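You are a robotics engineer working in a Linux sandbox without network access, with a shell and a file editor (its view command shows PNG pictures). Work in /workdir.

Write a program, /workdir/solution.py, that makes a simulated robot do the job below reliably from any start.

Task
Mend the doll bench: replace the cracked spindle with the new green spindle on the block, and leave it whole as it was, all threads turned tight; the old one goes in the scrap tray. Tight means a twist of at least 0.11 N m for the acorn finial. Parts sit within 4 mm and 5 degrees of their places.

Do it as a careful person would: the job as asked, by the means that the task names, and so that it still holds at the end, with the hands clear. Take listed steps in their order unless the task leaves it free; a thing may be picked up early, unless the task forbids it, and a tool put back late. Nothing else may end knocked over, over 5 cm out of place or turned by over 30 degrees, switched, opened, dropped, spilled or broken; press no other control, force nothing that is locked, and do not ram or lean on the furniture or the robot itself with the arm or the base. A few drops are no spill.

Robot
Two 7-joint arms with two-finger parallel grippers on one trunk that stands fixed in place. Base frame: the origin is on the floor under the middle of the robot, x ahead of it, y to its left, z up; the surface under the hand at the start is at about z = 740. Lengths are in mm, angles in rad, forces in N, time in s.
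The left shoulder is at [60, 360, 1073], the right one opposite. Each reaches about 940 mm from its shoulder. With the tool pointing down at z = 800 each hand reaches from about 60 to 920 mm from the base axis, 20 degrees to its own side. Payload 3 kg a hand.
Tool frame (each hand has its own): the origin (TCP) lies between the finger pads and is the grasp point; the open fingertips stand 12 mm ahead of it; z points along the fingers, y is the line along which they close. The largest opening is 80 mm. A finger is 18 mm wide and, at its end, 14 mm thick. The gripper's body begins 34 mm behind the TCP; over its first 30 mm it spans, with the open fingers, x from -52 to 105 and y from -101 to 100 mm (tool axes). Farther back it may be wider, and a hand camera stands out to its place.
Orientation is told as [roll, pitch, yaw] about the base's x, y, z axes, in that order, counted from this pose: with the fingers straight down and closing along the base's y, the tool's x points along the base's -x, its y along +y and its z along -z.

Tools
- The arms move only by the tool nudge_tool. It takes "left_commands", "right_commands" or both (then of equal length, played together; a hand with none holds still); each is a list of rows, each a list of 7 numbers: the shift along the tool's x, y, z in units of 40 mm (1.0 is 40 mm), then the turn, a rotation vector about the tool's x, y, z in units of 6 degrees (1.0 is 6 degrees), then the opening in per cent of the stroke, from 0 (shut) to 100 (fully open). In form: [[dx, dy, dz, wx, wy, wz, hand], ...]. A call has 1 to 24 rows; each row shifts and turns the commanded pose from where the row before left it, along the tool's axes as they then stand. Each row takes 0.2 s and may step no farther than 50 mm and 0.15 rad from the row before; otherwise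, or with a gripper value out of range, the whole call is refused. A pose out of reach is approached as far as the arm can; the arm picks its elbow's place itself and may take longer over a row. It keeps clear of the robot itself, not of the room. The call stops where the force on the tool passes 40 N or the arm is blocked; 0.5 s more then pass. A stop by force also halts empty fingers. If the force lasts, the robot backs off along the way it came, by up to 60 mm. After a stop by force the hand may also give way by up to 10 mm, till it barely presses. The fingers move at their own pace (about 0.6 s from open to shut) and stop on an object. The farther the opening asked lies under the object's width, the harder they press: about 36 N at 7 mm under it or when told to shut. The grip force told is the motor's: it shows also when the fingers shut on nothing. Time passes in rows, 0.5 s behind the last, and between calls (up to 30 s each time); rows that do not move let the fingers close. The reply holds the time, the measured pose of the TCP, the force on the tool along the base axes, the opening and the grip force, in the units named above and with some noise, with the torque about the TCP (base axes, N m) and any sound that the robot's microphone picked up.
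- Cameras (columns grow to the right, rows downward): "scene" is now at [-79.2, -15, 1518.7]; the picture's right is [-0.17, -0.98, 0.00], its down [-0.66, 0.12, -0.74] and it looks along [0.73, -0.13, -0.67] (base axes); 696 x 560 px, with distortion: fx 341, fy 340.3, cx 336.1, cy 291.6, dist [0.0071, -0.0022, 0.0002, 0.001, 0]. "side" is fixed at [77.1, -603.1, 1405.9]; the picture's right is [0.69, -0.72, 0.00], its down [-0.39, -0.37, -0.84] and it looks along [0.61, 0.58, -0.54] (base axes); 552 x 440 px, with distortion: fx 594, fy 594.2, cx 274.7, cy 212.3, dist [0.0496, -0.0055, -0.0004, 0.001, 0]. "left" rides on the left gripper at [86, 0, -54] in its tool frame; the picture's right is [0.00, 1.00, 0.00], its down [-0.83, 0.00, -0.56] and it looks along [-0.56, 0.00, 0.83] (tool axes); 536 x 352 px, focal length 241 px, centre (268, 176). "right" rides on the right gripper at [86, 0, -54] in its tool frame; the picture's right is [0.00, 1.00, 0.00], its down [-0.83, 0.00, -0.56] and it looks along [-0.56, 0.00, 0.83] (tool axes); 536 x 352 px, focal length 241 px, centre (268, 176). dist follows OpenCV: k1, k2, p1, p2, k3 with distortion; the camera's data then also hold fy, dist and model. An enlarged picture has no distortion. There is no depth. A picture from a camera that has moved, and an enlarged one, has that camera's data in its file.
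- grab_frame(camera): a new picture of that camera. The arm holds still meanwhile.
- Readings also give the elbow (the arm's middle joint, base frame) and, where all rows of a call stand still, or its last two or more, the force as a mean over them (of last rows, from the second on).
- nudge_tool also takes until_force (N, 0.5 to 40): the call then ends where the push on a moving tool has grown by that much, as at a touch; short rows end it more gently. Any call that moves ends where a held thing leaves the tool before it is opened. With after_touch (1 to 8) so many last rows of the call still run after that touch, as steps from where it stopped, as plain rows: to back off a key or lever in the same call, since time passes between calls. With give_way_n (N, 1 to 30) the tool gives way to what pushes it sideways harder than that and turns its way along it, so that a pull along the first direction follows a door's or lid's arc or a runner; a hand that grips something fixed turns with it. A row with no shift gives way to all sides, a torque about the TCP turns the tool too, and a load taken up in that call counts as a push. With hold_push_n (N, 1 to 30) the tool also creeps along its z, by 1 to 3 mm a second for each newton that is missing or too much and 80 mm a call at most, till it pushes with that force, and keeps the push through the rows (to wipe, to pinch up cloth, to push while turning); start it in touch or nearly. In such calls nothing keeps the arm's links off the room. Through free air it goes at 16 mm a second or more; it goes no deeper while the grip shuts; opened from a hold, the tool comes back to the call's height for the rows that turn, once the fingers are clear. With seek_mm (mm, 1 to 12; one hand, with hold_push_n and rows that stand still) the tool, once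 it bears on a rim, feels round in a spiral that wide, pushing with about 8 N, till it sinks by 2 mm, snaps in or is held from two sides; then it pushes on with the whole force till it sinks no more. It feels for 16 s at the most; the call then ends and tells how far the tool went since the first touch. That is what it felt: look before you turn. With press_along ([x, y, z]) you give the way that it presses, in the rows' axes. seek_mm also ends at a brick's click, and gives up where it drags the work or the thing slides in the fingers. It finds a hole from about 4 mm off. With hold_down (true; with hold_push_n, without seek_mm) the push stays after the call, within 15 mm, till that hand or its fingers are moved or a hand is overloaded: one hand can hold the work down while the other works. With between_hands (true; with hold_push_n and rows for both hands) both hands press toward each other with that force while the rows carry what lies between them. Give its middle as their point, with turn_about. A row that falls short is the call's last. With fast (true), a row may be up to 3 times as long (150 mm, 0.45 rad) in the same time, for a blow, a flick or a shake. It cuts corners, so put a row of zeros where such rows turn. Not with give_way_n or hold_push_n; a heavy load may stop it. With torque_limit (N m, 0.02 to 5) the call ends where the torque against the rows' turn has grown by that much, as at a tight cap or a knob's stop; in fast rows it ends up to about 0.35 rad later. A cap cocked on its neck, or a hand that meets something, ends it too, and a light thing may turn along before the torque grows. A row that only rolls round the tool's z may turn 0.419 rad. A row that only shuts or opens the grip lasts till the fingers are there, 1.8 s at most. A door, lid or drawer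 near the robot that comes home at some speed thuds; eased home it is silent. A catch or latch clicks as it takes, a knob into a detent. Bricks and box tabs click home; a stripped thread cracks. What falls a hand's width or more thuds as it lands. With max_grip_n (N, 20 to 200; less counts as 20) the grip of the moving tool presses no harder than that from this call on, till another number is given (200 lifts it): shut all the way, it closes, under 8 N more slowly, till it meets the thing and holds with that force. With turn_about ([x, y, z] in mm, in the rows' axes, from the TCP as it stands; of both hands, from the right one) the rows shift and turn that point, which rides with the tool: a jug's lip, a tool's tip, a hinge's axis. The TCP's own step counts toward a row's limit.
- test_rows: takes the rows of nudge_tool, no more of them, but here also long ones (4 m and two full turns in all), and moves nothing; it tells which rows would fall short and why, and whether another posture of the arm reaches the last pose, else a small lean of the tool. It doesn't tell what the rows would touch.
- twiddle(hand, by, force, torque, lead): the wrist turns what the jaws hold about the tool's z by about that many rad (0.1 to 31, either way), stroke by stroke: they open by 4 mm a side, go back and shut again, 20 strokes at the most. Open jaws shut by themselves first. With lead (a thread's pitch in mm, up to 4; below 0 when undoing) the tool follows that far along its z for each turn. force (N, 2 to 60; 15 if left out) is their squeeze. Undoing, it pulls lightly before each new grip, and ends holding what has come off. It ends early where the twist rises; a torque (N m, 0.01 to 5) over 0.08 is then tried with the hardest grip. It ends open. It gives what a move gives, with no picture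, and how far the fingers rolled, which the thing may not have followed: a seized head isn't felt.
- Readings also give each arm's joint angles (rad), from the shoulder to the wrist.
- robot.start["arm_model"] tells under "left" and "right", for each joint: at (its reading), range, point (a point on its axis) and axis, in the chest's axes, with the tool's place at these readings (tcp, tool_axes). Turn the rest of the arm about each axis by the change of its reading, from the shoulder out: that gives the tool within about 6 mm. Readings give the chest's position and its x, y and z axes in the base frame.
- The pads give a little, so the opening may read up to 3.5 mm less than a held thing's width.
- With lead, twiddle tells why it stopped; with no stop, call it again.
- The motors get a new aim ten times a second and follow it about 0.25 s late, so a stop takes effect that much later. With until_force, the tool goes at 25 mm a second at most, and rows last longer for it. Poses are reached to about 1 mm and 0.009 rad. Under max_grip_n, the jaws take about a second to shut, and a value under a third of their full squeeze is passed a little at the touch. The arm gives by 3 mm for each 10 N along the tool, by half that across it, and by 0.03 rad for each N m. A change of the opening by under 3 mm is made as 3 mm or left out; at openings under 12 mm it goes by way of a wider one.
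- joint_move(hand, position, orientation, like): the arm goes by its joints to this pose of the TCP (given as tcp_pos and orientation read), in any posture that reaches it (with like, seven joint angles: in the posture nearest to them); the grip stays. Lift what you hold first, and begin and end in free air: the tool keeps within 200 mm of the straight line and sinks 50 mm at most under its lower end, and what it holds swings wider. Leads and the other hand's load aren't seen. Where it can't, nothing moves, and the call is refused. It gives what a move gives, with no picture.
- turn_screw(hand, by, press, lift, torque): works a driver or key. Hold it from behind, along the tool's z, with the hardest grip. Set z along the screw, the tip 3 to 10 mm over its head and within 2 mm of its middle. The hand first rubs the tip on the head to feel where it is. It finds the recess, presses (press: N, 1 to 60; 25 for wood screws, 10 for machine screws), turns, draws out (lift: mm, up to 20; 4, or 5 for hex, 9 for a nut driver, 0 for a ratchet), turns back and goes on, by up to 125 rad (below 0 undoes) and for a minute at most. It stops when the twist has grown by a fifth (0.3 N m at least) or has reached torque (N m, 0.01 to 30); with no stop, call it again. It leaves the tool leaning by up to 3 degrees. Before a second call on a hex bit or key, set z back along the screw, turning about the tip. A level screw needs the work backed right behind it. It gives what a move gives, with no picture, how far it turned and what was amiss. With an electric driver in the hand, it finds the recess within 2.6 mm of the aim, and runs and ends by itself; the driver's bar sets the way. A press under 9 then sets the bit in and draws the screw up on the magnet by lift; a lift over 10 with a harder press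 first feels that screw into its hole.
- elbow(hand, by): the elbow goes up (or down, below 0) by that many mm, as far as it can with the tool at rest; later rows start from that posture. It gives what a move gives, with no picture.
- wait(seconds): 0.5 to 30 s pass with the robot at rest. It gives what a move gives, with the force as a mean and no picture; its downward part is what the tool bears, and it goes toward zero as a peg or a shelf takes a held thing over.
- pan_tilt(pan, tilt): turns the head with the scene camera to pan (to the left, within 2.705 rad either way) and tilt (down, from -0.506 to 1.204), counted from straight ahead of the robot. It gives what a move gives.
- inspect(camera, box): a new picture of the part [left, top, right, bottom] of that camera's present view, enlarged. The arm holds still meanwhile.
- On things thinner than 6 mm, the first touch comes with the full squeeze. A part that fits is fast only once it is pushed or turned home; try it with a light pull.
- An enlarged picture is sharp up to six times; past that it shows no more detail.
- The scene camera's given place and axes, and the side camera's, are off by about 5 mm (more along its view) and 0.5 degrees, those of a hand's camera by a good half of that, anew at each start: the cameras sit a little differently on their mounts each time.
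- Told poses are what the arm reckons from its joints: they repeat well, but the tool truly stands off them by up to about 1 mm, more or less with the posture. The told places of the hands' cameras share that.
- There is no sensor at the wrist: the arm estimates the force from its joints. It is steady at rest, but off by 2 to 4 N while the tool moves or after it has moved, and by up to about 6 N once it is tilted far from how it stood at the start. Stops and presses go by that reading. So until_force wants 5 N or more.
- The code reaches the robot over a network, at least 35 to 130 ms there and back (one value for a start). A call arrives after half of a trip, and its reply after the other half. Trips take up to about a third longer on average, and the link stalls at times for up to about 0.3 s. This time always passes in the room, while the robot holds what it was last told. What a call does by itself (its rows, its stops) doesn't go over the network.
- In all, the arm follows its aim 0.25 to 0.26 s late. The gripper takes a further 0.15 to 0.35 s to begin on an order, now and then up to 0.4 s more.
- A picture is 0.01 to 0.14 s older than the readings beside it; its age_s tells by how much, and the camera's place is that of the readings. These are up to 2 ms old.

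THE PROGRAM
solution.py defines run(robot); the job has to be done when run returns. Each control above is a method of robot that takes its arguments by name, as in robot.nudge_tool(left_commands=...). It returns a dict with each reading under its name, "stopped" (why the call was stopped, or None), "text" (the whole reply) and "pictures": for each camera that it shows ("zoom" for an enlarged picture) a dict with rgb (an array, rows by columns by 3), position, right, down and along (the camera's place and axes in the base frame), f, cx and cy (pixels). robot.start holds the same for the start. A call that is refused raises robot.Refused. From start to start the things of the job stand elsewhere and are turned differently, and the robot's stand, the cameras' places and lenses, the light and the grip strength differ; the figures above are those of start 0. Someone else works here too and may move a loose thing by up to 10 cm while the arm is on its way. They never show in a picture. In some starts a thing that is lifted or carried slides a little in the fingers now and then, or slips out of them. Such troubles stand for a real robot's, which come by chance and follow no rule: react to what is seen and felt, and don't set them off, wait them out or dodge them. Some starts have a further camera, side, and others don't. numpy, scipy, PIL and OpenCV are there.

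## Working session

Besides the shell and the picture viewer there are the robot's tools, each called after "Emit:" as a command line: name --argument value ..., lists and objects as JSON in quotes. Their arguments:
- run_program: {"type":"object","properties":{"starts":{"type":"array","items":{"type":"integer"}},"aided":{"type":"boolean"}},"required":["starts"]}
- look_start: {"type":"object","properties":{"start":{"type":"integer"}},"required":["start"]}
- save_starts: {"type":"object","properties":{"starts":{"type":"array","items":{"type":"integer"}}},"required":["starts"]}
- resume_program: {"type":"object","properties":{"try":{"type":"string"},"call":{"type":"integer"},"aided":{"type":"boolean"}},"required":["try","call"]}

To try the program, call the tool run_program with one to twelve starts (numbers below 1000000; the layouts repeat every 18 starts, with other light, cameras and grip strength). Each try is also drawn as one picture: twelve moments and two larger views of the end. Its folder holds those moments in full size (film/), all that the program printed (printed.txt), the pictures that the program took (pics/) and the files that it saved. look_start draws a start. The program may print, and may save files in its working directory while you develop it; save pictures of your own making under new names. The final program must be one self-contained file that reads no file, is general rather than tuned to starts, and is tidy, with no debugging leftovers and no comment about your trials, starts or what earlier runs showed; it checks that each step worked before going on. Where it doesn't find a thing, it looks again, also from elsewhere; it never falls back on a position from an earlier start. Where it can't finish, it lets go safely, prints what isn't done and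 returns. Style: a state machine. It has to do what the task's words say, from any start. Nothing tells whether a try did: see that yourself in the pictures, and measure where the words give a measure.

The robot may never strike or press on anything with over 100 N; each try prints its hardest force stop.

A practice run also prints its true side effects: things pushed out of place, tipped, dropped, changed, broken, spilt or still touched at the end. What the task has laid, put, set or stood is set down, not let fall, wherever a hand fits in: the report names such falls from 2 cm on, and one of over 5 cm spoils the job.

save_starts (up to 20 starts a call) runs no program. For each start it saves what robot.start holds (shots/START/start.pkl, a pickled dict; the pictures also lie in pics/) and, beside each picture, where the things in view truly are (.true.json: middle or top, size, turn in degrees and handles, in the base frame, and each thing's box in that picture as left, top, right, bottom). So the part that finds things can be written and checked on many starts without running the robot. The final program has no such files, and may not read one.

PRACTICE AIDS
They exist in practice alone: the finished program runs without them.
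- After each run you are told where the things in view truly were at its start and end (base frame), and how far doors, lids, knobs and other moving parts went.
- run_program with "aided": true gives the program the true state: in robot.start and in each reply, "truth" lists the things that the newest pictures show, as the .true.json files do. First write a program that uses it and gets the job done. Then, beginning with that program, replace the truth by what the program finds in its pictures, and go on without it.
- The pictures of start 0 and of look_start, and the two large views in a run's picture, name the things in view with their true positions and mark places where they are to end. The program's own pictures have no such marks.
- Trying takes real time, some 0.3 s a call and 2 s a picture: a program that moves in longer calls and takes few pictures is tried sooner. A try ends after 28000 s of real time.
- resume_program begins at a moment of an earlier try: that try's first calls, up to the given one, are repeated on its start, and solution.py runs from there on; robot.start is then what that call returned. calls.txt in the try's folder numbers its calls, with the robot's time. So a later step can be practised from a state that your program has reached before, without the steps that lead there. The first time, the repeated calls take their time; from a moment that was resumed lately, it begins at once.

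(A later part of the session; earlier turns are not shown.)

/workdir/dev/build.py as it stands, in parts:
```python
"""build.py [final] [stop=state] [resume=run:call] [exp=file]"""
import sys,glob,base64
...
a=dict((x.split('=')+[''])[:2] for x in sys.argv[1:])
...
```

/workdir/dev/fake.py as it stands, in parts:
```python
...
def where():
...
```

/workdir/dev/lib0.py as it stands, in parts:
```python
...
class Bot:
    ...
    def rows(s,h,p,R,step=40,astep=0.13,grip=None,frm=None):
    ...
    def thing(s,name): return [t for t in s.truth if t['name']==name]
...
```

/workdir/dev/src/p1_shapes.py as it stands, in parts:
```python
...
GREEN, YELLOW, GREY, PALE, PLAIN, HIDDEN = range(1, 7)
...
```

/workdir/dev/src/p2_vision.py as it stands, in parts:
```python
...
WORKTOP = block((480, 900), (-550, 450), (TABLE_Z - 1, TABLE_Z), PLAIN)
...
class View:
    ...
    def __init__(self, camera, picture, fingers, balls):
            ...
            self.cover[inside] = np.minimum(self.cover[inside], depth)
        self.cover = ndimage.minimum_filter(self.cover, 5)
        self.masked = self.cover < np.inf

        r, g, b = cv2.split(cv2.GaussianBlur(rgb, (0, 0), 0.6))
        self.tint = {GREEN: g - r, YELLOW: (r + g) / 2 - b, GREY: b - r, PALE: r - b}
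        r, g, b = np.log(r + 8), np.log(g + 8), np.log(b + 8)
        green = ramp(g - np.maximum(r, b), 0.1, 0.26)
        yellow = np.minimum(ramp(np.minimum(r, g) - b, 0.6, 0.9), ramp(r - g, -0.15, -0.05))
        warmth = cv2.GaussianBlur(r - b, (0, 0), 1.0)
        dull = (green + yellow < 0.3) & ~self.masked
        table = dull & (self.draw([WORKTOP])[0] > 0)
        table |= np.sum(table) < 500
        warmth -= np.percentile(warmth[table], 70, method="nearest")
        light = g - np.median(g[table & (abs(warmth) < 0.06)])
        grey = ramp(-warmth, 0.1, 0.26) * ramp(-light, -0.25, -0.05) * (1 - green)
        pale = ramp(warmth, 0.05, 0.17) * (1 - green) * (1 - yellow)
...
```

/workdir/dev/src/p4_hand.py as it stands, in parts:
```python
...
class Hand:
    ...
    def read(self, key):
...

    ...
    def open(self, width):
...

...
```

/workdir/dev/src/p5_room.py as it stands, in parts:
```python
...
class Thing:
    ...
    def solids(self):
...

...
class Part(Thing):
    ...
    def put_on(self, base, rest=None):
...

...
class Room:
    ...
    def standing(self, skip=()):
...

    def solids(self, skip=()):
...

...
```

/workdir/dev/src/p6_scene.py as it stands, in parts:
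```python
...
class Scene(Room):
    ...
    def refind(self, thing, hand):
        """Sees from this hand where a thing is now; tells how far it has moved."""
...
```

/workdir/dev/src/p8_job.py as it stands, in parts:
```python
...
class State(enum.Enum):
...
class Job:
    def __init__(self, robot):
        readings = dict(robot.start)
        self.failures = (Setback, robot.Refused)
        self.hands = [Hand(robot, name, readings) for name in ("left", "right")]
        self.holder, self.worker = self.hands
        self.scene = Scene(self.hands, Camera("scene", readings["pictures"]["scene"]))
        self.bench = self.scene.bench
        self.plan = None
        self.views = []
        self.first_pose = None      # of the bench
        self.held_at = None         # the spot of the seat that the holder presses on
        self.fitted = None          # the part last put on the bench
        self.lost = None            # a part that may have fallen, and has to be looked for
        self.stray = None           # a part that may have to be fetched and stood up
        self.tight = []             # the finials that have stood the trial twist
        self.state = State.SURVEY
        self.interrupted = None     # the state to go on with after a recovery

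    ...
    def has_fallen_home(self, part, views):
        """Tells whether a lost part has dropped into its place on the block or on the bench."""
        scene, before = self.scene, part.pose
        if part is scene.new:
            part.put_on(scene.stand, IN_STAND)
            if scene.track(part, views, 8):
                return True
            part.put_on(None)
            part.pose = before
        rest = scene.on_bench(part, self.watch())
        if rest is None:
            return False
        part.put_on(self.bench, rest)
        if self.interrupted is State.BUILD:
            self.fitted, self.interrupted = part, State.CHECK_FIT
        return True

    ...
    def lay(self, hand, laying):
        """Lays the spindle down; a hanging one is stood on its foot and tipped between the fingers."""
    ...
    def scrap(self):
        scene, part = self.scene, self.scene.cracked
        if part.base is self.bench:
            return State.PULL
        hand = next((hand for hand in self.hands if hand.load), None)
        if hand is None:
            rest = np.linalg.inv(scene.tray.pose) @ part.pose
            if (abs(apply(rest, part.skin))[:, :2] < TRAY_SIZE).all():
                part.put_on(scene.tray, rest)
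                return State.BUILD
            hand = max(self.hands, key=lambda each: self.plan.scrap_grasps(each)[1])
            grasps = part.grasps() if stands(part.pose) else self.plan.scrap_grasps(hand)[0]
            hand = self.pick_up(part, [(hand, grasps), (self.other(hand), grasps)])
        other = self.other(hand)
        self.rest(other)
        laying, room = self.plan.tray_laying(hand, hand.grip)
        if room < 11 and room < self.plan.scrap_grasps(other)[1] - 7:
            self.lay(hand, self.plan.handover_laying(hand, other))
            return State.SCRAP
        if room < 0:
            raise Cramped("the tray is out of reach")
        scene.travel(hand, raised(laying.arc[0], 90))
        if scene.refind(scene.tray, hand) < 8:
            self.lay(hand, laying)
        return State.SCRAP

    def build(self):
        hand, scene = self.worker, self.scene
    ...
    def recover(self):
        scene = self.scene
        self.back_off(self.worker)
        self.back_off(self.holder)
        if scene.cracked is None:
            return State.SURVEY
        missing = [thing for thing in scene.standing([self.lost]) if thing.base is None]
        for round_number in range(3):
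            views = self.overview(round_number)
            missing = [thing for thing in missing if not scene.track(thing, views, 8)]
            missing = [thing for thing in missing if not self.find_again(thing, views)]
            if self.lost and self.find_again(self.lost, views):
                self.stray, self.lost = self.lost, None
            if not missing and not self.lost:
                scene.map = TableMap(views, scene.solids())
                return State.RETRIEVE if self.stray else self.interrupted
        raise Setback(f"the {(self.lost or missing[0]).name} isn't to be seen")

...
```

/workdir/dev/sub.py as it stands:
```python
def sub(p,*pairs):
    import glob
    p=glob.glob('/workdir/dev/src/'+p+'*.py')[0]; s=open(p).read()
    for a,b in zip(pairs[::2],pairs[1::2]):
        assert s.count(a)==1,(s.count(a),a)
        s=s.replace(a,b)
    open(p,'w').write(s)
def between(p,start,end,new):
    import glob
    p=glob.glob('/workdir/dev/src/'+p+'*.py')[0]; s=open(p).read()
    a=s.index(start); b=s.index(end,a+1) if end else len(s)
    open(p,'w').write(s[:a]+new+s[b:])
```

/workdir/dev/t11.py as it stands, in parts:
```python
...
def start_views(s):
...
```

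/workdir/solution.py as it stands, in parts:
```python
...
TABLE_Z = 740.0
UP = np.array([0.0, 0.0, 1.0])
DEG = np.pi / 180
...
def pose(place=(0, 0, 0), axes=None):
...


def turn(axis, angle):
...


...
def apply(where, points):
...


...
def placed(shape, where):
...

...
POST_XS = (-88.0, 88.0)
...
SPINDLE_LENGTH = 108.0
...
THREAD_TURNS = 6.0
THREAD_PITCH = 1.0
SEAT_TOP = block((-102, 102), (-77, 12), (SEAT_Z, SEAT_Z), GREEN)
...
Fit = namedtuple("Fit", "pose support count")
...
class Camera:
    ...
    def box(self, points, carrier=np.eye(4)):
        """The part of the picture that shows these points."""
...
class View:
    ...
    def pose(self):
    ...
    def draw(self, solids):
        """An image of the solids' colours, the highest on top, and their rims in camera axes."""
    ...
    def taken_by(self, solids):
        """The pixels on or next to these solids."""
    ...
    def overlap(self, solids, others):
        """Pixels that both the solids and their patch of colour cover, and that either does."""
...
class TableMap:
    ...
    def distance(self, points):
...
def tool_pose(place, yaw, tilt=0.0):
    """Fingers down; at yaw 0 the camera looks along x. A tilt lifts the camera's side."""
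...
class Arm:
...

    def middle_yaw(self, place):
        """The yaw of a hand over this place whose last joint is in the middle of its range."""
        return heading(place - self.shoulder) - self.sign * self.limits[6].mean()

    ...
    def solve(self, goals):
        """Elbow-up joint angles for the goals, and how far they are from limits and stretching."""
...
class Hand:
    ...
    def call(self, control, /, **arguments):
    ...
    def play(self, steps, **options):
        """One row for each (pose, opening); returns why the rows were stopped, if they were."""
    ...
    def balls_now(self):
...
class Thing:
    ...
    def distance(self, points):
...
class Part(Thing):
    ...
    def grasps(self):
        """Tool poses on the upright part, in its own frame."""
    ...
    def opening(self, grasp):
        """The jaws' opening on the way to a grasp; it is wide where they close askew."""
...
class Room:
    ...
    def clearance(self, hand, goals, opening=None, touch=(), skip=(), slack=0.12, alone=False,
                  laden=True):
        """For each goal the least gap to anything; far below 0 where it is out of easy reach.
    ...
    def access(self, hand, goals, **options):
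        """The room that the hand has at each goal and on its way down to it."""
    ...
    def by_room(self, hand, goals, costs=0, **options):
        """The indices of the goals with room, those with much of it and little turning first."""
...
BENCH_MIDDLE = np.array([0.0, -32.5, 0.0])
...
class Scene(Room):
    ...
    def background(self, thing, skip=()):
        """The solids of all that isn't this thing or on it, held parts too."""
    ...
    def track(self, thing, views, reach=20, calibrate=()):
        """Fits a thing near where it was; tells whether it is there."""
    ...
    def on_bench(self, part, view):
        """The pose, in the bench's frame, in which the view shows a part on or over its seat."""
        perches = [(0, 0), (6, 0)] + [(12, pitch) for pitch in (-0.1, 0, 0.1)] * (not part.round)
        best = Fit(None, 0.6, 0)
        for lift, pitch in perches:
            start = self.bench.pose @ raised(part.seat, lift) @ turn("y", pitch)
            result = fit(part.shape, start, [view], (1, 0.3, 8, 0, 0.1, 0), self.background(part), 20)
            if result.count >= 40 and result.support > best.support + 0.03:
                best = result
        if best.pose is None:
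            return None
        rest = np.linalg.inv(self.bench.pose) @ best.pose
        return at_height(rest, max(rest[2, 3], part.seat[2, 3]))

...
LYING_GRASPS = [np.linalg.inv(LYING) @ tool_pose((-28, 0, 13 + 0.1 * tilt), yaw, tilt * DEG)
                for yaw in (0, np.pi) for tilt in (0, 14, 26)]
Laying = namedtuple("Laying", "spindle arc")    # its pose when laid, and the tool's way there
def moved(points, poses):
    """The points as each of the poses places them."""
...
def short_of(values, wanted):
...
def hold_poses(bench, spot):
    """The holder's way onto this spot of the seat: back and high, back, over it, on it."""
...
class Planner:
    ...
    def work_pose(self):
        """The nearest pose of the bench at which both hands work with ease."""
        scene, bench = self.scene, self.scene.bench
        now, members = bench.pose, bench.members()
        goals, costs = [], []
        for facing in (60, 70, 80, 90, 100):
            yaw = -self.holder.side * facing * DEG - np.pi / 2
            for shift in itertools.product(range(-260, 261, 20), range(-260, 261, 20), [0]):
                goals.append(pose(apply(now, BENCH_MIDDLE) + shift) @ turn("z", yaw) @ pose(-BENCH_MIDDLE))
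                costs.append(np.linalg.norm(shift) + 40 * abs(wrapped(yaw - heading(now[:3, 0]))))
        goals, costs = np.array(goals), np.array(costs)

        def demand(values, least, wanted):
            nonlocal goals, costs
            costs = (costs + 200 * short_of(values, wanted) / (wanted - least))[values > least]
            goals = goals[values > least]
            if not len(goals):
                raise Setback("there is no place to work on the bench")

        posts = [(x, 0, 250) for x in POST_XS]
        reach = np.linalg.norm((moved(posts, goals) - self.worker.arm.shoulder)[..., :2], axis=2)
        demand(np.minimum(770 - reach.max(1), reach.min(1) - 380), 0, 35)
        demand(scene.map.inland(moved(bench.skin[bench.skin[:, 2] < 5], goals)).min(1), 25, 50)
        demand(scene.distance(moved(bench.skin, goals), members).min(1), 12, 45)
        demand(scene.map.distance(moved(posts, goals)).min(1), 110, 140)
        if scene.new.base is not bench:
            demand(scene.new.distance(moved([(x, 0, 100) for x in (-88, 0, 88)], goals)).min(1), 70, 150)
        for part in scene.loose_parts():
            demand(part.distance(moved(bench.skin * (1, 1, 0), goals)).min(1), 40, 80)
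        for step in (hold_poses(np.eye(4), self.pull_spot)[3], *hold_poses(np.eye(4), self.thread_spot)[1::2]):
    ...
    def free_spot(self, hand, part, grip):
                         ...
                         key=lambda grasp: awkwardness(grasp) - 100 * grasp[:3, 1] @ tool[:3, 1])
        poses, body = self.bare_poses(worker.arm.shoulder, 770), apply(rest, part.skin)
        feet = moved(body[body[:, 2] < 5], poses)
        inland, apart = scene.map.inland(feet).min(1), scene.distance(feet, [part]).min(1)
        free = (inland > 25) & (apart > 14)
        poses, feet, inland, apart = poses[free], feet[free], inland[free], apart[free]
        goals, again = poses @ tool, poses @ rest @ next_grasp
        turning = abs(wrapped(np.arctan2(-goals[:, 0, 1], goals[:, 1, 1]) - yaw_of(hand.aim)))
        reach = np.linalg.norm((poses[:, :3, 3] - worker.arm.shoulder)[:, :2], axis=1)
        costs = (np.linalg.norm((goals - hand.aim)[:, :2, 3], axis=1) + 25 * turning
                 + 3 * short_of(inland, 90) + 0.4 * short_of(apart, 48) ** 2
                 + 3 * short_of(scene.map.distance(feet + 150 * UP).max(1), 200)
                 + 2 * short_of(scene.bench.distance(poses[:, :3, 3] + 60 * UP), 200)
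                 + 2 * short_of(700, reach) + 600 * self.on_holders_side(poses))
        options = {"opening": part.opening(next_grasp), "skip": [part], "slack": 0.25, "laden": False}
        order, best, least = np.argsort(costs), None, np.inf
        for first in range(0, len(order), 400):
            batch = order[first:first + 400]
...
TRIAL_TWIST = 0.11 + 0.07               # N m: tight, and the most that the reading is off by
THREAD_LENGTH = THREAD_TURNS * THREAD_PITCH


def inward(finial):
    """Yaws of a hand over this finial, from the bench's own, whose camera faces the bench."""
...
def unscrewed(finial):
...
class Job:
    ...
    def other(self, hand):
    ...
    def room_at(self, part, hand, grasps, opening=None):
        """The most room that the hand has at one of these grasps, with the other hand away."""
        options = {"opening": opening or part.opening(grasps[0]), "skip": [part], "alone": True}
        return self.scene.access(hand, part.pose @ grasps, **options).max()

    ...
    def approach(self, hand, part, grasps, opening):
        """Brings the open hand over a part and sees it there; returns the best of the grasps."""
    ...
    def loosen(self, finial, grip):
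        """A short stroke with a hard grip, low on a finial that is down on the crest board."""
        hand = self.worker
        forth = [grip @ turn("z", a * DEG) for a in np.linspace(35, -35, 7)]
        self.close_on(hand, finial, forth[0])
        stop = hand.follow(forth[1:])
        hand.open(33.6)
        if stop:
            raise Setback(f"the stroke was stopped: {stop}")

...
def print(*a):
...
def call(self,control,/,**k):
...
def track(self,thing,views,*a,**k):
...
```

```bash
cd /workdir && cp -r dev/src dev/src_bak_1535 && python3 - <<'EOF'
exec(open('dev/sub.py').read())
sub('p8',
"""        missing = [thing for thing in scene.standing([self.lost]) if thing.base is None]
""",
"""        missing = [thing for thing in scene.standing([self.lost])
                   if thing.base in (None, scene.stand)]
""",
"""            self.lay(hand, laying)
        return State.SCRAP
""",
"""            self.lay(hand, laying)
            scene.refind(scene.tray, hand)
        return State.SCRAP
""",
"""            part.put_on(None)
            part.pose = before
        rest = scene.on_bench""",
"""            part.put_on(None)
            part.pose = before
            if scene.cracked.base is self.bench:
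                return False
        rest = scene.on_bench""")
EOF
awk 'length>100 {print FILENAME":"FNR": "$0}' dev/src/*.py | sed 's#dev/src/##'; cat dev/debug.py
```

```text
p2_vision.py:166:         across = abs(x * normals[:, 0] + y * normals[:, 1]) - abs(x * normals[:, 1] - y * normals[:, 0])
p2_vision.py:215:             step = np.linalg.solve(weighed @ slope + np.eye(len(state)), weighed @ miss - state / play)
p2_vision.py:329:         things = ndimage.map_coordinates(self.distances, self.index(points), order=1, mode="nearest")
p2_vision.py:330:         return np.minimum.reduce([things, points[..., 1] - self.walls[0], self.walls[1] - points[..., 1]])
p3_arms.py:64:             step[:, :3, :3] = Rotation.from_rotvec(np.outer(joints[:, i] - self.at[i], axis)).as_matrix()
p4_hand.py:59:                 rows.append(np.round([*step[:3, 3] / 40, *turning / 6, self.opening / 0.8], 7).tolist())
p4_hand.py:108:         """Poses from the start on that turn the hand about its own line, anticlockwise from above."""
p4_hand.py:116:         return self.play([(where, self.opening)] * 3, hold_push_n=force, press_along=along, **options)
p5_room.py:37:         return self.shape + [solid for part in self.riders for solid in placed(part.shape, part.rest)]
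p5_room.py:73:         return [tool_pose(UP * self.grip_z, a * DEG) for a in range(0, 360, 10 if self.round else 180)]
p6_scene.py:35:         return [thing for thing in self.standing() if isinstance(thing, Part) and thing.base is None]
p6_scene.py:50:             picture = call("inspect", camera=camera.name, box=camera.box(at, hand.pose))["pictures"]["zoom"]
p6_scene.py:55:         balls = [ball for other in self.hands if other is not hand for ball in zip(*other.balls_now())]
p6_scene.py:104:                 both, either = np.sum([view.overlap(placed(shape, result.pose), others) for view in views], 0)
p6_scene.py:116:         tops = [(view.draw(placed([SEAT_TOP], bench))[0] > 0) & ~view.taken_by(others) for view in views]
p6_scene.py:170:             result = fit(part.shape, start, [view], (1, 0.3, 8, 0, 0.1, 0), self.background(part), 20)
p7_plans.py:37:     tips = [(SPINDLE_LENGTH / 2 - length * np.sin(lean), 0, length * np.cos(lean) + 4 * np.sin(lean))
p7_plans.py:39:     return [Laying(spindle, [middle @ tool_pose(tip, np.pi * (side > 0), side * tilt) @ pose(-10 * UP)
p7_plans.py:109:             room = self.scene.access(hand, [top.pose @ grasp], opening=opening, skip=[top], alone=True)
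p7_plans.py:122:                 goals.append(pose(apply(now, BENCH_MIDDLE) + shift) @ turn("z", yaw) @ pose(-BENCH_MIDDLE))
p7_plans.py:140:             demand(scene.new.distance(moved([(x, 0, 100) for x in (-88, 0, 88)], goals)).min(1), 70, 150)
p7_plans.py:143:         for step in (hold_poses(np.eye(4), self.pull_spot)[3], *hold_poses(np.eye(4), self.thread_spot)[1::2]):
p7_plans.py:172:         return (np.array([pose((*spot, TABLE_Z)) for spot in spots])[:, None] @ turns).reshape(-1, 4, 4)
p7_plans.py:208:         options = {"opening": part.opening(next_grasp), "skip": [part], "slack": 0.25, "laden": False}
p7_plans.py:218:             totals = np.where(room > 5, costs[batch] + 20 * short_of(room, 22) + 150 * twist, np.inf)
p7_plans.py:226:         return np.minimum(*(self.scene.clearance(hand, [laying.arc[end] for laying in layings], 24, touch,
p7_plans.py:246:         """The grasps on a lying spindle with which this hand has most room at the tray, and that room."""
p7_plans.py:248:         return [grasp for grasp, room in zip(LYING_GRASPS, rooms) if room > max(rooms) - 5], max(rooms)
p7_plans.py:259:         middles = middles[np.linalg.norm((middles[:, :3, 3] - giver.arm.shoulder)[:, :2], axis=1) < 760]
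p8_job.py:237:         lift = 6 * all(finial.base is self.bench and not unscrewed(finial) for finial in scene.finials)
p8_job.py:277:         for index in scene.by_room(hand, part.pose @ grasps, costs, opening=opening, skip=[part])[:12]:
p8_job.py:324:         ways = [*ways, *((hand, grasps) for grasps in choices for hand in (self.worker, self.holder))]
p8_job.py:392:         """Lays the spindle down; a hanging one is stood on its foot and tipped between the fingers."""
p8_job.py:417:         yaws = inward(part) if part in scene.finials else np.arange(0, 360, 10 if part.round else 360) * DEG
p8_job.py:496:         self.approach(self.worker, finial, [tool_pose(UP * 17, yaw) for yaw in inward(finial)], 33.6)
p8_job.py:497:         grips = np.array([self.bench.pose @ finial.seat @ tool_pose(UP * 17, yaw) for yaw in (0, np.pi)])
p8_job.py:569:         for goal in sorted((g for g in goals if g is not None), key=hand.arm.unwound_yaw, reverse=True):
p8_job.py:574:                 and scene.track(scene.tray, self.views, 8) and scene.track(scene.new, self.views, 8)):


# ---- development wrapper
import pickle, time, traceback, base64, zlib
LOG=open('log.txt','w')
_print=print
def print(*a):
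    line=' '.join(str(x) for x in a).replace('\n',' ')
    LOG.write(line+'\n'); LOG.flush()
    if line.startswith(('Trying','The bench','Not done','ERR')): _print(line)
np.set_printoptions(suppress=True,precision=2,linewidth=200)
DBG={'n':0,'truth':{}, 'pics':0}
def truth_bench():
    th=DBG.get('last') or []
    s=[t for t in th if t['name']=='doll bench seat']
    if not s: return None
    s=s[0]; T=pose(s['centre'])@turn('z',s['yaw']*DEG)@pose((0,32.5,-101))
    A=[(0,-32.5)];B=[s['centre'][:2]]
    for t in th:
        if 'centre' not in t or t is s: continue
        l=apply(np.linalg.inv(T),t['centre'])
        if abs(l[1])<3 and 110<l[2]<216 and t['tilt']<2:
            xs=np.array([-88,-51,-17,0,17,51,88]); x=xs[np.argmin(abs(xs-l[0]))]
            if abs(x-l[0])<2.5 and ('spindle' not in t['name'] or 'rail' in t['name'] or abs(l[2]-117)<2): A.append((x,0));B.append(t['centre'][:2])
    A=np.array(A,float);B=np.array(B,float); a=A-A.mean(0); b=B-B.mean(0)
    num=(a[:,0]*b[:,1]-a[:,1]*b[:,0]).sum()+57.3**2*np.sin(s['yaw']*DEG); den=(a*b).sum()+57.3**2*np.cos(s['yaw']*DEG)
    R=turn('z',np.arctan2(num,den))
    return pose((*(B.mean(0)-R[:2,:2]@A.mean(0)),740))@R
def short(t): return f"{t['name'][:12]} {[int(x) for x in t['centre']]} {t['yaw']:.0f}/{t['tilt']}".replace(', ',',')
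_call=Hand.call
def call(self,control,/,**k):
    r=_call(self,control,**k); DBG['n']+=1
    if r.get('truth') and control in('grab_frame','inspect'): DBG['last']=r['truth']
    if control not in('grab_frame','inspect'):
        L=self.readings;h=self.name
        extra=[l[:260] for l in r['text'].split('\n') if not l.startswith(('left_','right_','chest','head','time_s','right joints','left joints','stopped','stops so far'))]
        rows=k.get(h+'_commands',[])
        print(f"  {DBG['n']} {control[:5]} {h[0]} t{L['time_s']:.0f} n{len(rows)} {L[h+'_tcp_pos']} e{np.round((self.pose-self.aim)[:3,3],1).tolist()} y{yaw_of(self.pose)/DEG:.1f} t{tilt_of(self.pose)/DEG:.1f} F{L[h+'_wrist_force']} Tz{L[h+'_wrist_torque'][2]} w{L[h+'_gripper_width']} g{L[h+'_finger_force']} q{np.round(L[h+'_joint angles'],2).tolist()} {r['stopped'] or ''} {extra or ''}".replace(', ',','))
    return r
Hand.call=call
_view=Scene.view_of
def view_of(self,camera,picture,hand):
    v=_view(self,camera,picture,hand); DBG['pics']+=1
    rec=dict(picture=dict(picture,rgb=cv2.imencode('.png',picture['rgb'])[1]),hand=hand and hand.name,truth=DBG.get('last'),error=v.camera.error.copy(),
        fingers=hand and (hand.width,hand.pose),balls=[b for o in self.hands if o is not hand for b in zip(*o.balls_now())],
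        loads=[(h.load and self.things.index(h.load),h.grip,None,h.pose) for h in self.hands],
        things=[(t.name,t.pose,getattr(t,'base',None) and self.things.index(t.base),getattr(t,'rest',None)) for t in self.things])
    pickle.dump(rec,open(f"v{DBG['n']:04d}.pkl",'wb'))
    print(f"  {DBG['n']} view {hand and hand.name}")
    for t in self.things:
        if t.pose is None or not DBG.get('last') or not self.map: continue
        h=next((h for h in self.hands if h.load is t),None)
        P=h.pose@h.grip if h else t.pose
        c=apply(P,(0,-32.5,101) if t is self.bench else (28,0,12) if t is self.stand else (t.boxes[:,0].min(0)+t.boxes[:,1].max(0))/2)
        key={'bench':'seat','tray':'scrap tray','block':'block','rail':'rail','crest board':'crest','finial':'acorn','cracked spindle':'cracked'}.get(t.name)
        if t is self.new: key='green spindle'
        if key is None: continue
        ts=[x for x in DBG['last'] if 'centre' in x and key in x['name']]
        if len(ts)<{'acorn':2,'green spindle':4}.get(key,1): continue
        x=min(ts,key=lambda x:np.linalg.norm(c-x['centre'])); d=np.linalg.norm(c-x['centre'])
        if d>7 and DBG.get(('odd',id(t)))!=x['centre']: DBG['odd',id(t)]=x['centre']; print(f"    ODD {t.name} held={bool(h)} believed {c.round()} truth {short(x)}")
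    return v
Scene.view_of=view_of
_fit=fit
def fit(shape,start,views,play,others=(),reach=12,calibrate=()):
    r=_fit(shape,start,views,play,others,reach,calibrate); DBG['fit']=r; return r
_track=Scene.track
def track(self,thing,views,*a,**k):
    before=thing.pose; ok=_track(self,thing,views,*a,**k); r=DBG['fit']
    d=np.linalg.inv(before)@thing.pose
    msg=f"    track {thing.name} ok={ok} s{r.support:.2f} n{r.count} at {thing.pose[:3,3]} moved {d[:3,3]} {heading(d[:3,0])/DEG:.2f}"
    if thing is self.bench:
        T=truth_bench()
        if T is not None: e=np.linalg.inv(T)@thing.pose; msg+=f" ERR {e[:2,3]} {heading(e[:3,0])/DEG:.2f}"
    elif DBG.get('last'):
        c=apply(thing.pose,(thing.boxes[:,0].min(0)+thing.boxes[:,1].max(0))/2)
        t=min((t for t in DBG['last'] if 'centre' in t),key=lambda t:np.linalg.norm(c-t['centre']),default=None)
        if t: msg+=f" ERR {c-t['centre']} {short(t)}"
    print(msg); return ok
Scene.track=track
_grip=Scene.check_grip
def check_grip(self,hand,view):
    part=hand.load; g=hand.grip; _grip(self,hand,view); r=DBG['fit']; d=np.linalg.inv(hand.pose)@r.pose
    msg=f"    grip {part.name} {view.camera.name} s{r.support:.2f} n{r.count} shift {d[:3,3]} pitch {d[0,2]/DEG:.1f} foot {(d@g-g)[:3,3]} used={g is not hand.grip}"
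    if DBG.get('last'):
        c=apply(hand.pose@hand.grip,(part.boxes[:,0].min(0)+part.boxes[:,1].max(0))/2)
        t=min((t for t in DBG['last'] if 'centre' in t),key=lambda t:np.linalg.norm(c-t['centre']),default=None)
        if t: msg+=f" ERR {hand.pose[:3,:3].T@(c-t['centre'])} tilt {t['tilt']}"
    print(msg)
Scene.check_grip=check_grip
_misfit=misfit
def misfit(part,rest,wanted):
    x=_misfit(part,rest,wanted)
    print(f"    misfit {part.name} {x:.1f} "+('' if rest is None else f"{(rest-wanted)[:3,3]} {rest[2,0]/DEG:.1f}")); return x
_search=Scene.search
def search(self,thing,*a,**k):
    ok=_search(self,thing,*a,**k); print(f"    search {thing.name} ok={ok} s{DBG.get('found')} {thing.pose[:3,3] if ok else ''}"); return ok
Scene.search=search
_sf=Scene.search_fallen
def search_fallen(self,thing,*a,**k):
    DBG['all']=[]; t0=time.process_time(); ok=_sf(self,thing,*a,**k); print(f"    fallen {thing.name} ok={ok} {DBG['all']} {thing.pose[:3,3]} up {thing.pose[:3,2]} cpu {time.process_time()-t0:.1f}"); return ok
Scene.search_fallen=search_fallen
_ss=Scene.search_seat
def search_seat(self,thing,*a,**k):
    ok=_ss(self,thing,*a,**k); print(f"    fallen-seat {thing.name} ok={ok} {thing.pose[:3,3]} up {thing.pose[:3,2]}"); return ok
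Scene.search_seat=search_seat
_find=find
def find(*a,**k):
    r=_find(*a,**k); DBG['found']=round(max([x.support for x in r]+[0]),2); DBG.setdefault('all',[]).append(int(100*DBG['found'])); return r
def dump(job):
    r=job.hands[0].robot; v=job.views; job.views=[]; rd=job.hands[0].readings
    for h in job.hands: h.robot=None; h.readings=None
    fl=job.failures; job.failures=None
    def plain(o):
        if isinstance(o,(Job,Hand,Arm,Camera,Thing,Room,TableMap,Planner)):
            if id(o) in memo: return ('ref',memo[id(o)])
            memo[id(o)]=len(memo); n=memo[id(o)]
            return ('obj',n,type(o).__name__,{k:plain(x) for k,x in o.__dict__.items() if k not in('distances','shape','boxes','skin')})
        if isinstance(o,State): return ('state',o.name)
        if isinstance(o,list): return ('list',[plain(x) for x in o])
        return ('val',o)
    memo={}
    data=plain(job)
    for h in job.hands: h.robot=r; h.readings=rd
    job.views=v; job.failures=fl
    return zlib.compress(pickle.dumps(data))
def load(blob,robot):
    memo={}
    def build(d):
        if d[0]=='ref': return memo[d[1]]
        if d[0]=='state': return State[{'CHECK':'LEAVE'}.get(d[1],d[1])]
        if d[0]=='list': return [build(x) for x in d[1]]
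        if d[0]=='val': return d[1]
        o=object.__new__(globals()[d[2]]); memo[d[1]]=o
        for k,x in d[3].items(): setattr(o,k,build(x))
        if isinstance(o,Thing):
            o.shape={'bench':FRAME,'tray':TRAY,'block':STAND,'rail':RAIL,'crest board':CREST,'finial':ACORN}.get(o.name,SPINDLE); o.boxes,o.skin=bounds(o.shape),skin(o.shape)
        if isinstance(o,TableMap):
            o.walls=o.spots[:,1].min()-5,o.spots[:,1].max()+5
            o.distances=(ndimage.distance_transform_edt(np.arange(o.SHAPE[2])*o.CELL>=o.heights[...,None])-0.5)*o.CELL
        return o
    job=build(pickle.loads(zlib.decompress(blob)))
    rd=dict(robot.start) if robot else {}
    for h in job.hands: h.robot=robot; h.readings=rd
    job.failures=(Setback,robot.Refused) if robot else (Setback,)
    job.__dict__.setdefault('tight',[]); job.__dict__.setdefault('lost',None); job.__dict__.setdefault('stray',None); job.__dict__.setdefault('fitted',None); job.__dict__.setdefault('interrupted',None)
    for t in job.scene.things: t.__dict__.setdefault('base',None); t.__dict__.setdefault('rest',None)
    for t in job.scene.spindles+[job.scene.new]: t.grip_z,t.width=SPINDLE_GRIP_Z,10.8
    for t in job.scene.things:
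        t.__dict__.pop('opening',None); t.round=bool(t.round)
    return job
def wrap(name):
    f=getattr(Job,name)
    def g(self):
        print(f"== {name} after call {DBG['n']} t={self.worker.readings['time_s']} cpu={time.process_time():.0f}")
        open(f"s{DBG['n']:04d}.bin",'wb').write(dump(self))
        DBG[name]=DBG.get(name,0)+1
        if name==STOP_AT or DBG.get('recover',0)>MAXREC: raise KeyboardInterrupt
        return f(self)
    setattr(Job,name,g)
for st in State:
    if st is not State.DONE: wrap(st.name.lower())
def run(robot):
    try:
        if RESUME:
            job=load(base64.b64decode(RESUME[1]),robot); DBG['n']=RESUME[0]
            for h in job.hands: h.aim=h.pose; h.__dict__.setdefault('hardest',36.0)
        else: job=Job(robot)
        if EXPERIMENT: EXPERIMENT(job)
        else: job.run()
    except KeyboardInterrupt: pass
    except Exception:
        print('ERR T',' | '.join(l.strip() for l in traceback.format_exc().split('\n') if l.strip(' ~^'))[-450:])
```

```bash
cd /workdir && python3 - <<'EOF'
exec(open('dev/sub.py').read())
sub('p2',
"""        across = abs(x * normals[:, 0] + y * normals[:, 1]) - abs(x * normals[:, 1] - y * normals[:, 0])
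""",
"""        nx, ny = normals.T
        across = abs(x * nx + y * ny) - abs(x * ny - y * nx)
""",
"""            step = np.linalg.solve(weighed @ slope + np.eye(len(state)), weighed @ miss - state / play)
""",
"""            step = np.linalg.solve(weighed @ slope + np.eye(len(state)),
                                   weighed @ miss - state / play)
""",
"""        things = ndimage.map_coordinates(self.distances, self.index(points), order=1, mode="nearest")
        return np.minimum.reduce([things, points[..., 1] - self.walls[0], self.walls[1] - points[..., 1]])""",
"""        cells, y = self.index(points), points[..., 1]
        things = ndimage.map_coordinates(self.distances, cells, order=1, mode="nearest")
        return np.minimum.reduce([things, y - self.walls[0], self.walls[1] - y])""")
sub('p3',
"""            step[:, :3, :3] = Rotation.from_rotvec(np.outer(joints[:, i] - self.at[i], axis)).as_matrix()
""",
"""            turning = np.outer(joints[:, i] - self.at[i], axis)
            step[:, :3, :3] = Rotation.from_rotvec(turning).as_matrix()
""")
sub('p4',
"""                rows.append(np.round([*step[:3, 3] / 40, *turning / 6, self.opening / 0.8], 7).tolist())
""",
"""                row = [*step[:3, 3] / 40, *turning / 6, self.opening / 0.8]
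                rows.append(np.round(row, 7).tolist())
""",
'''        """Poses from the start on that turn the hand about its own line, anticlockwise from above."""''',
'''        """Poses that turn the hand from the start about its own line, anticlockwise from above."""''',
"""        return self.play([(where, self.opening)] * 3, hold_push_n=force, press_along=along, **options)
""",
"""        steps = [(where, self.opening)] * 3
        return self.play(steps, hold_push_n=force, press_along=along, **options)
""")
sub('p5',
"""        return self.shape + [solid for part in self.riders for solid in placed(part.shape, part.rest)]
""",
"""        return sum((placed(part.shape, part.rest) for part in self.riders), self.shape)
""",
"""        return [tool_pose(UP * self.grip_z, a * DEG) for a in range(0, 360, 10 if self.round else 180)]
""",
"""        yaws = np.arange(0, 360, 10 if self.round else 180) * DEG
        return [tool_pose(UP * self.grip_z, yaw) for yaw in yaws]
""")
sub('p6',
"""        return [thing for thing in self.standing() if isinstance(thing, Part) and thing.base is None]
""",
"""        return [thing for thing in self.standing() if isinstance(thing, Part) and not thing.base]
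""",
"""            picture = call("inspect", camera=camera.name, box=camera.box(at, hand.pose))["pictures"]["zoom"]
""",
"""            box = camera.box(at, hand.pose)
            picture = call("inspect", camera=camera.name, box=box)["pictures"]["zoom"]
""",
"""        balls = [ball for other in self.hands if other is not hand for ball in zip(*other.balls_now())]
""",
"""        balls = [ball for other in self.hands if other is not hand
                 for ball in zip(*other.balls_now())]
""",
"""                both, either = np.sum([view.overlap(placed(shape, result.pose), others) for view in views], 0)
""",
"""                solids = placed(shape, result.pose)
                both, either = np.sum([view.overlap(solids, others) for view in views], 0)
""",
"""        tops = [(view.draw(placed([SEAT_TOP], bench))[0] > 0) & ~view.taken_by(others) for view in views]
""",
"""        tops = [(view.draw(placed([SEAT_TOP], bench))[0] > 0) & ~view.taken_by(others)
                for view in views]
""",
"""        best = Fit(None, 0.6, 0)
""",
"""        best, others = Fit(None, 0.6, 0), self.background(part)
""",
"""(1, 0.3, 8, 0, 0.1, 0), self.background(part), 20)""","""(1, 0.3, 8, 0, 0.1, 0), others, 20)""")
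sub('p7',
"""    tips = [(SPINDLE_LENGTH / 2 - length * np.sin(lean), 0, length * np.cos(lean) + 4 * np.sin(lean))
            for lean in np.linspace(27, 77, 11) * DEG]
    return [Laying(spindle, [middle @ tool_pose(tip, np.pi * (side > 0), side * tilt) @ pose(-10 * UP)
                             for tip, tilt in zip(tips, np.linspace(27, last_tilt, 11) * DEG)])
            for side, last_tilt in ((1, 27), (1, 14), (1, 0), (-1, 0))]
""",
"""    leans = np.linspace(27, 77, 11) * DEG
    tips = [(SPINDLE_LENGTH / 2 - length * sin, 0, length * cos + 4 * sin)
            for sin, cos in zip(np.sin(leans), np.cos(leans))]
    return [Laying(spindle, [middle @ tool_pose(tip, yaw, tilt) @ pose(-10 * UP)
                             for tip, tilt in zip(tips, np.linspace(*tilts, 11) * DEG)])
            for yaw, *tilts in ((np.pi, 27, 27), (np.pi, 27, 14), (np.pi, 27, 0), (0, -27, 0))]
""",
"""            room = self.scene.access(hand, [top.pose @ grasp], opening=opening, skip=[top], alone=True)
""",
"""            room = self.scene.access(hand, [top.pose @ grasp], opening=opening, skip=[top],
                                     alone=True)
""",
"""            yaw = -self.holder.side * facing * DEG - np.pi / 2
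""",
"""            yaw = -self.holder.side * facing * DEG - np.pi / 2
            turned = pose(apply(now, BENCH_MIDDLE)) @ turn("z", yaw) @ pose(-BENCH_MIDDLE)
""",
"""                goals.append(pose(apply(now, BENCH_MIDDLE) + shift) @ turn("z", yaw) @ pose(-BENCH_MIDDLE))
""",
"""                goals.append(pose(shift) @ turned)
""",
"""            demand(scene.new.distance(moved([(x, 0, 100) for x in (-88, 0, 88)], goals)).min(1), 70, 150)
""",
"""            back = [(x, 0, 100) for x in (0, *POST_XS)]
            demand(scene.new.distance(moved(back, goals)).min(1), 70, 150)
""",
"""        for step in (hold_poses(np.eye(4), self.pull_spot)[3], *hold_poses(np.eye(4), self.thread_spot)[1::2]):
""",
"""        for step in (hold_poses(np.eye(4), self.pull_spot)[3],
                     *hold_poses(np.eye(4), self.thread_spot)[1::2]):
""",
"""        return (np.array([pose((*spot, TABLE_Z)) for spot in spots])[:, None] @ turns).reshape(-1, 4, 4)
""",
"""        places = np.array([pose((*spot, TABLE_Z)) for spot in spots]).reshape(-1, 1, 4, 4)
        return (places @ turns).reshape(-1, 4, 4)
""",
"""        options = {"opening": part.opening(next_grasp), "skip": [part], "slack": 0.25, "laden": False}
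""",
"""        options = dict(opening=part.opening(next_grasp), skip=[part], slack=0.25, laden=False)
""",
"""            totals = np.where(room > 5, costs[batch] + 20 * short_of(room, 22) + 150 * twist, np.inf)
""",
"""            totals = costs[batch] + 20 * short_of(room, 22) + 150 * twist
            totals[room <= 5] = np.inf
""",
"""        return np.minimum(*(self.scene.clearance(hand, [laying.arc[end] for laying in layings], 24, touch,
                                                 [self.scene.cracked], 0.2, alone, laden=False)
                            for end in (0, -1)))
""",
"""        options = dict(touch=touch, skip=[self.scene.cracked], slack=0.2, alone=alone, laden=False)
        ends = [[laying.arc[end] for laying in layings] for end in (0, -1)]
        return np.minimum(*(self.scene.clearance(hand, goals, 24, **options) for goals in ends))
""",
'''        """The grasps on a lying spindle with which this hand has most room at the tray, and that room."""''',
'''        """This hand's grasps on a lying spindle that leave most room at the tray, and that room."""''',
"""        return [grasp for grasp, room in zip(LYING_GRASPS, rooms) if room > max(rooms) - 5], max(rooms)
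""",
"""        most = max(rooms)
        return [grasp for grasp, room in zip(LYING_GRASPS, rooms) if room > most - 5], most
""",
"""        middles = middles[np.linalg.norm((middles[:, :3, 3] - giver.arm.shoulder)[:, :2], axis=1) < 760]
""",
"""        middles = middles[giver.arm.stretch(middles[:, :3, 3]) < 760]
""",
"""        reach = np.linalg.norm((poses[:, :3, 3] - worker.arm.shoulder)[:, :2], axis=1)
""",
"""        reach = worker.arm.stretch(poses[:, :3, 3])
""",
"""        reach = np.linalg.norm((moved(posts, goals) - self.worker.arm.shoulder)[..., :2], axis=2)
""",
"""        reach = self.worker.arm.stretch(moved(posts, goals))
""")
sub('p3',
"""    def middle_yaw(self, place):
""",
'''    def stretch(self, points):
        """How far out these points lie from under the shoulder."""
        return np.linalg.norm((points - self.shoulder)[..., :2], axis=-1)

    def middle_yaw(self, place):
''')
sub('p8',
"""        lift = 6 * all(finial.base is self.bench and not unscrewed(finial) for finial in scene.finials)
""",
"""        lift = 6 * all(each.base is self.bench and not unscrewed(each) for each in scene.finials)
""",
"""        for index in scene.by_room(hand, part.pose @ grasps, costs, opening=opening, skip=[part])[:12]:
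""",
"""        roomy = scene.by_room(hand, part.pose @ grasps, costs, opening=opening, skip=[part])
        for index in roomy[:12]:
""",
"""        ways = [*ways, *((hand, grasps) for grasps in choices for hand in (self.worker, self.holder))]
""",
"""        hands = self.worker, self.holder
        ways = [*ways, *((hand, grasps) for grasps in choices for hand in hands)]
""",
'''        """Lays the spindle down; a hanging one is stood on its foot and tipped between the fingers."""''',
'''        """Lays the spindle down; one that hangs is stood on its foot and tipped over."""''',
"""        yaws = inward(part) if part in scene.finials else np.arange(0, 360, 10 if part.round else 360) * DEG
        seats = [seat @ turn("z", yaw) for yaw in yaws]
""",
"""        yaws = np.arange(0, 360, 10 if part.round else 360) * DEG
        seats = [seat @ turn("z", yaw) for yaw in (inward(part) if part in scene.finials else yaws)]
""",
"""        self.approach(self.worker, finial, [tool_pose(UP * 17, yaw) for yaw in inward(finial)], 33.6)
        grips = np.array([self.bench.pose @ finial.seat @ tool_pose(UP * 17, yaw) for yaw in (0, np.pi)])
""",
"""        grasps = [tool_pose(UP * 17, yaw) for yaw in inward(finial)]
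        self.approach(self.worker, finial, grasps, ROUND_FINIAL)
        grips = self.bench.pose @ finial.seat @ [tool_pose(UP * 17, yaw) for yaw in (0, np.pi)]
""",
"""        hand.open(33.6)
        if stop:""","""        hand.open(ROUND_FINIAL)
        if stop:""",
"""                hand.open(33.6)
""","""                hand.open(ROUND_FINIAL)
""",
"""THREAD_LENGTH = THREAD_TURNS * THREAD_PITCH
""","""THREAD_LENGTH = THREAD_TURNS * THREAD_PITCH
ROUND_FINIAL = 33.6                     # the jaws' opening between strokes
""",
"""        for goal in sorted((g for g in goals if g is not None), key=hand.arm.unwound_yaw, reverse=True):
""",
"""        goals = [goal for goal in goals if goal is not None]
        for goal in sorted(goals, key=hand.arm.unwound_yaw, reverse=True):
""",
"""                and scene.track(scene.tray, self.views, 8) and scene.track(scene.new, self.views, 8)):
""",
"""                and all(scene.track(thing, self.views, 8) for thing in (scene.tray, scene.new))):
""",
"""        options = {"opening": opening or part.opening(grasps[0]), "skip": [part], "alone": True}
""",
"""        options = dict(opening=opening or part.opening(grasps[0]), skip=[part], alone=True)
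""")
EOF
awk 'length>100 {print FILENAME":"FNR": "$0}' dev/src/*.py | sed 's#dev/src/##'; python3 dev/build.py final; cat dev/f.sh
python3 - <<'EOF'
import ast,re
src=open('/workdir/solution.py').read()
t=ast.parse(src)
names=set()
for n in ast.walk(t):
    if isinstance(n,(ast.FunctionDef,ast.ClassDef)): names.add(n.name)
    if isinstance(n,ast.Assign):
        for x in ast.walk(n):
            if isinstance(x,ast.Name) and isinstance(x.ctx,ast.Store): names.add(x.id)
            if isinstance(x,ast.Attribute) and isinstance(x.ctx,ast.Store): names.add(x.attr)
print([n for n in sorted(names) if len(re.findall(r'\b'+n+r'\b',src))<2])
# unused locals
for f in ast.walk(t):
    if isinstance(f,ast.FunctionDef):
        st={x.id for x in ast.walk(f) if isinstance(x,ast.Name) and isinstance(x.ctx,ast.Store)}|{a.arg for a in f.args.args}
        ld={x.id for x in ast.walk(f) if isinstance(x,ast.Name) and isinstance(x.ctx,ast.Load)}
        u=st-ld-{'_','self'}
        if u: print(f.name,u)
EOF
```

```text
#!/bin/bash
# f.sh seed0 count mode
export OMP_NUM_THREADS=1 OPENBLAS_NUM_THREADS=1; cd /workdir; h=$(($2/2))
python3 dev/fake.py $1 $h $3 > /tmp/f1.txt 2>&1 &  python3 dev/fake.py $(($1+h)) $h $3 > /tmp/f2.txt 2>&1; wait; cat /tmp/f1.txt /tmp/f2.txt > /tmp/f_$3.txt
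['check_fit', 'make_room', 'recover', 'refit', 'retrieve', 'scrap', 'study', 'survey', 'take_apart', 'turn_back', 'turn_bench']
```

```bash
cd /workdir && python3 - <<'EOF'
exec(open('dev/sub.py').read())
sub('p8',"self.failures = (Setback, robot.Refused)","self.failures = (Setback, robot.Refused, ValueError)")
EOF
python3 dev/build.py final; time dev/f.sh 0 18 none; cut -c1-200 /tmp/f_none.txt; cat dev/t11.py
```

```text
0 L0 OK 12s rows2494 home0/0 
1 L1 OK 13s rows2568 home0/0 
2 L2 OK 14s rows2602 home0/0 
3 L3 OK 12s rows2444 home1/0 
4 L4 OK 13s rows2633 home1/0 
5 L5 OK 12s rows2555 home0/0 
6 L6 OK 12s rows2529 home0/0 
7 L7 OK 11s rows2460 home1/0 
8 L8 OK 10s rows2475 home0/0 
9 L9 OK 13s rows2574 home1/0 
10 L10 OK 12s rows2458 home0/0 
11 L11 OK 13s rows2625 home1/0 
12 L12 OK 12s rows2515 home0/0 
13 L13 OK 16s rows2698 home1/0 
14 L14 OK 12s rows2526 home0/0 
15 L15 OK 17s rows2495 home1/0 
16 L16 OK 11s rows2453 home1/0 
17 L17 OK 12s rows2575 home0/0 
exec(open('/workdir/dev/vt.py').read())
def start_views(s):
    st=pickle.load(open(f'/workdir/shots/{s}/start.pkl','rb'))
    class R: start=st; Refused=KeyError
    job=Job(R); sc=job.scene; th=shot_truth(s)
    g=lambda n:[t for t in th if t['name']==n]
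    if not(g('doll bench seat') and g('scrap tray') and g('block')): return None,None,None
    sc.bench.settle(tpose(g('doll bench seat')[0],(0,32.5,-101))); sc.tray.settle(tpose(g('scrap tray')[0],(0,0,-16))); sc.stand.settle(tpose(g('block')[0],(-28,0,-12)))
    vs=[sc.view_of(h.camera,st['pictures'][h.name],h) for h in job.hands]+[sc.view_of(sc.head_camera,st['pictures']['scene'],None)]
    return job,vs,[st['pictures'][n]['rgb'] for n in('left','right','scene')]
if __name__=='__main__':
  rows=[]
  for s in list(range(18))+list(range(2000,2080)):
    job,vs,rgbs=start_views(s)
    if not job: continue
    sc=job.scene
    for k,(v,rgb) in enumerate(zip(vs,rgbs)):
        lab=v.draw(sc.solids())[0]; free=~v.masked
        near=ndimage.binary_dilation(lab>0,iterations=25)&~ndimage.binary_dilation(lab>0,iterations=7)&free&(v.draw([WORKTOP])[0]>0)
        for c in (GREEN,YELLOW,GREY,PALE):
            m=ndimage.binary_erosion(lab==c,iterations=4 if k<2 else 3)&free
            if m.sum()>60 and near.sum()>200: rows.append((s,k,c,np.median(v.match[c][m]),np.mean(v.match[c][m]),np.mean(v.match[c][near]),np.mean(v.wood[near]),*np.median(rgb[near],0),*np.median(rgb[m],0)))
  rows=np.array(rows); np.save('/tmp/rows.npy',rows)
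  for c,n in zip((GREEN,YELLOW,GREY,PALE),'green yellow grey pale'.split()):
    r=rows[rows[:,2]==c]; d=r[:,4]-r[:,5]; print(n,len(r),np.percentile(d,[0,1,3,10,50])); print(r[np.argsort(d)[:4]].round(2).tolist())
  r=rows[rows[:,2]==GREEN]; print('wood',np.percentile(r[:,6],[0,1,3,10,50]), 'bright',np.percentile(r[:,7],[0,3,50,97,100]))
real	2m1.045s
user	3m51.309s
sys	0m0.578s
```

```bash
cd /workdir && cat > dev/t12.py <<'EOF'
__name__='x'
exec(open('/workdir/dev/t11.py').read())
rows=[]
for s in list(range(18))+list(range(2000,2080)):
    job,vs,rgbs=start_views(s)
    if not job: continue
    sc=job.scene
    for k,(v,rgb) in enumerate(zip(vs,rgbs)):
        lab=v.draw(sc.solids())[0]; free=~v.masked
        near=ndimage.binary_dilation(lab>0,iterations=25)&~ndimage.binary_dilation(lab>0,iterations=7)&free&(v.draw([WORKTOP])[0]>0)&v.wood
        r,g,b=np.moveaxis(np.log(cv2.GaussianBlur(rgb.astype(np.float32),(0,0),0.6)+8),-1,0)
        y=np.minimum(r,g)-b
        m=ndimage.binary_erosion(lab==YELLOW,iterations=4 if k<2 else 3)&free
        p=ndimage.binary_erosion(lab==PALE,iterations=4 if k<2 else 3)&free
        if m.sum()>60 and near.sum()>200: rows.append((s,k,np.median(y[near]),np.percentile(y[near],99),np.percentile(y[m],20),np.median(y[m]),np.percentile(y[p],90) if p.sum()>30 else np.nan, np.median((r-g)[m]),np.median((r-g)[near])))
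rows=np.array(rows); np.set_printoptions(suppress=True,precision=2,linewidth=150)
for i,n in enumerate('tablemed table99 crest20 crestmed pale90 crest_rg table_rg'.split()): print(n,np.nanpercentile(rows[:,2+i],[0,2,10,50,90,98,100]))
print('crest-table',np.percentile(rows[:,5]-rows[:,2],[0,2,10,50,90,98,100]),'pale-table',np.nanpercentile(rows[:,6]-rows[:,2],[0,2,10,50,90,98,100]))
print(rows[np.argsort(rows[:,5])[:8]])
EOF
python3 dev/t12.py
```

```text
tablemed [0.06 0.08 0.1  0.13 0.16 0.2  0.2 ]
table99 [0.09 0.11 0.13 0.16 0.2  0.23 0.24]
crest20 [0.4  0.53 0.74 0.91 0.99 1.01 1.04]
crestmed [0.78 0.82 0.92 0.98 1.03 1.06 1.09]
pale90 [0.22 0.24 0.26 0.29 0.34 0.4  0.44]
crest_rg [0.1  0.13 0.14 0.18 0.22 0.24 0.25]
table_rg [-0.02  0.03  0.05  0.08  0.13  0.15  0.17]
crest-table [0.65 0.69 0.8  0.85 0.88 0.88 0.89] pale-table [0.14 0.14 0.15 0.16 0.19 0.2  0.28]
[[2032.      2.      0.13    0.15    0.41    0.78    0.28    0.17    0.09]
 [2000.      0.      0.12    0.15    0.56    0.82     nan    0.14    0.06]
 [2068.      2.      0.14    0.17    0.4     0.82    0.28    0.15    0.07]
 [2012.      1.      0.11    0.13    0.67    0.89    0.26    0.15    0.07]
 [2068.      1.      0.09    0.11    0.77    0.89    0.24    0.12    0.04]
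 [2056.      0.      0.06    0.09    0.88    0.9     0.25    0.1    -0.02]
 [2000.      2.      0.12    0.14    0.7     0.91    0.26    0.17    0.08]
 [2033.      0.      0.1     0.15    0.88    0.92     nan    0.16    0.08]]
```

```bash
cd /workdir && python3 - <<'EOF'
exec(open('dev/sub.py').read())
sub('p2',"np.minimum(r, g) - b, 0.6, 0.9)","np.minimum(r, g) - b, 0.55, 0.85)")
EOF
python3 dev/build.py final
```

```text
(no output)
```

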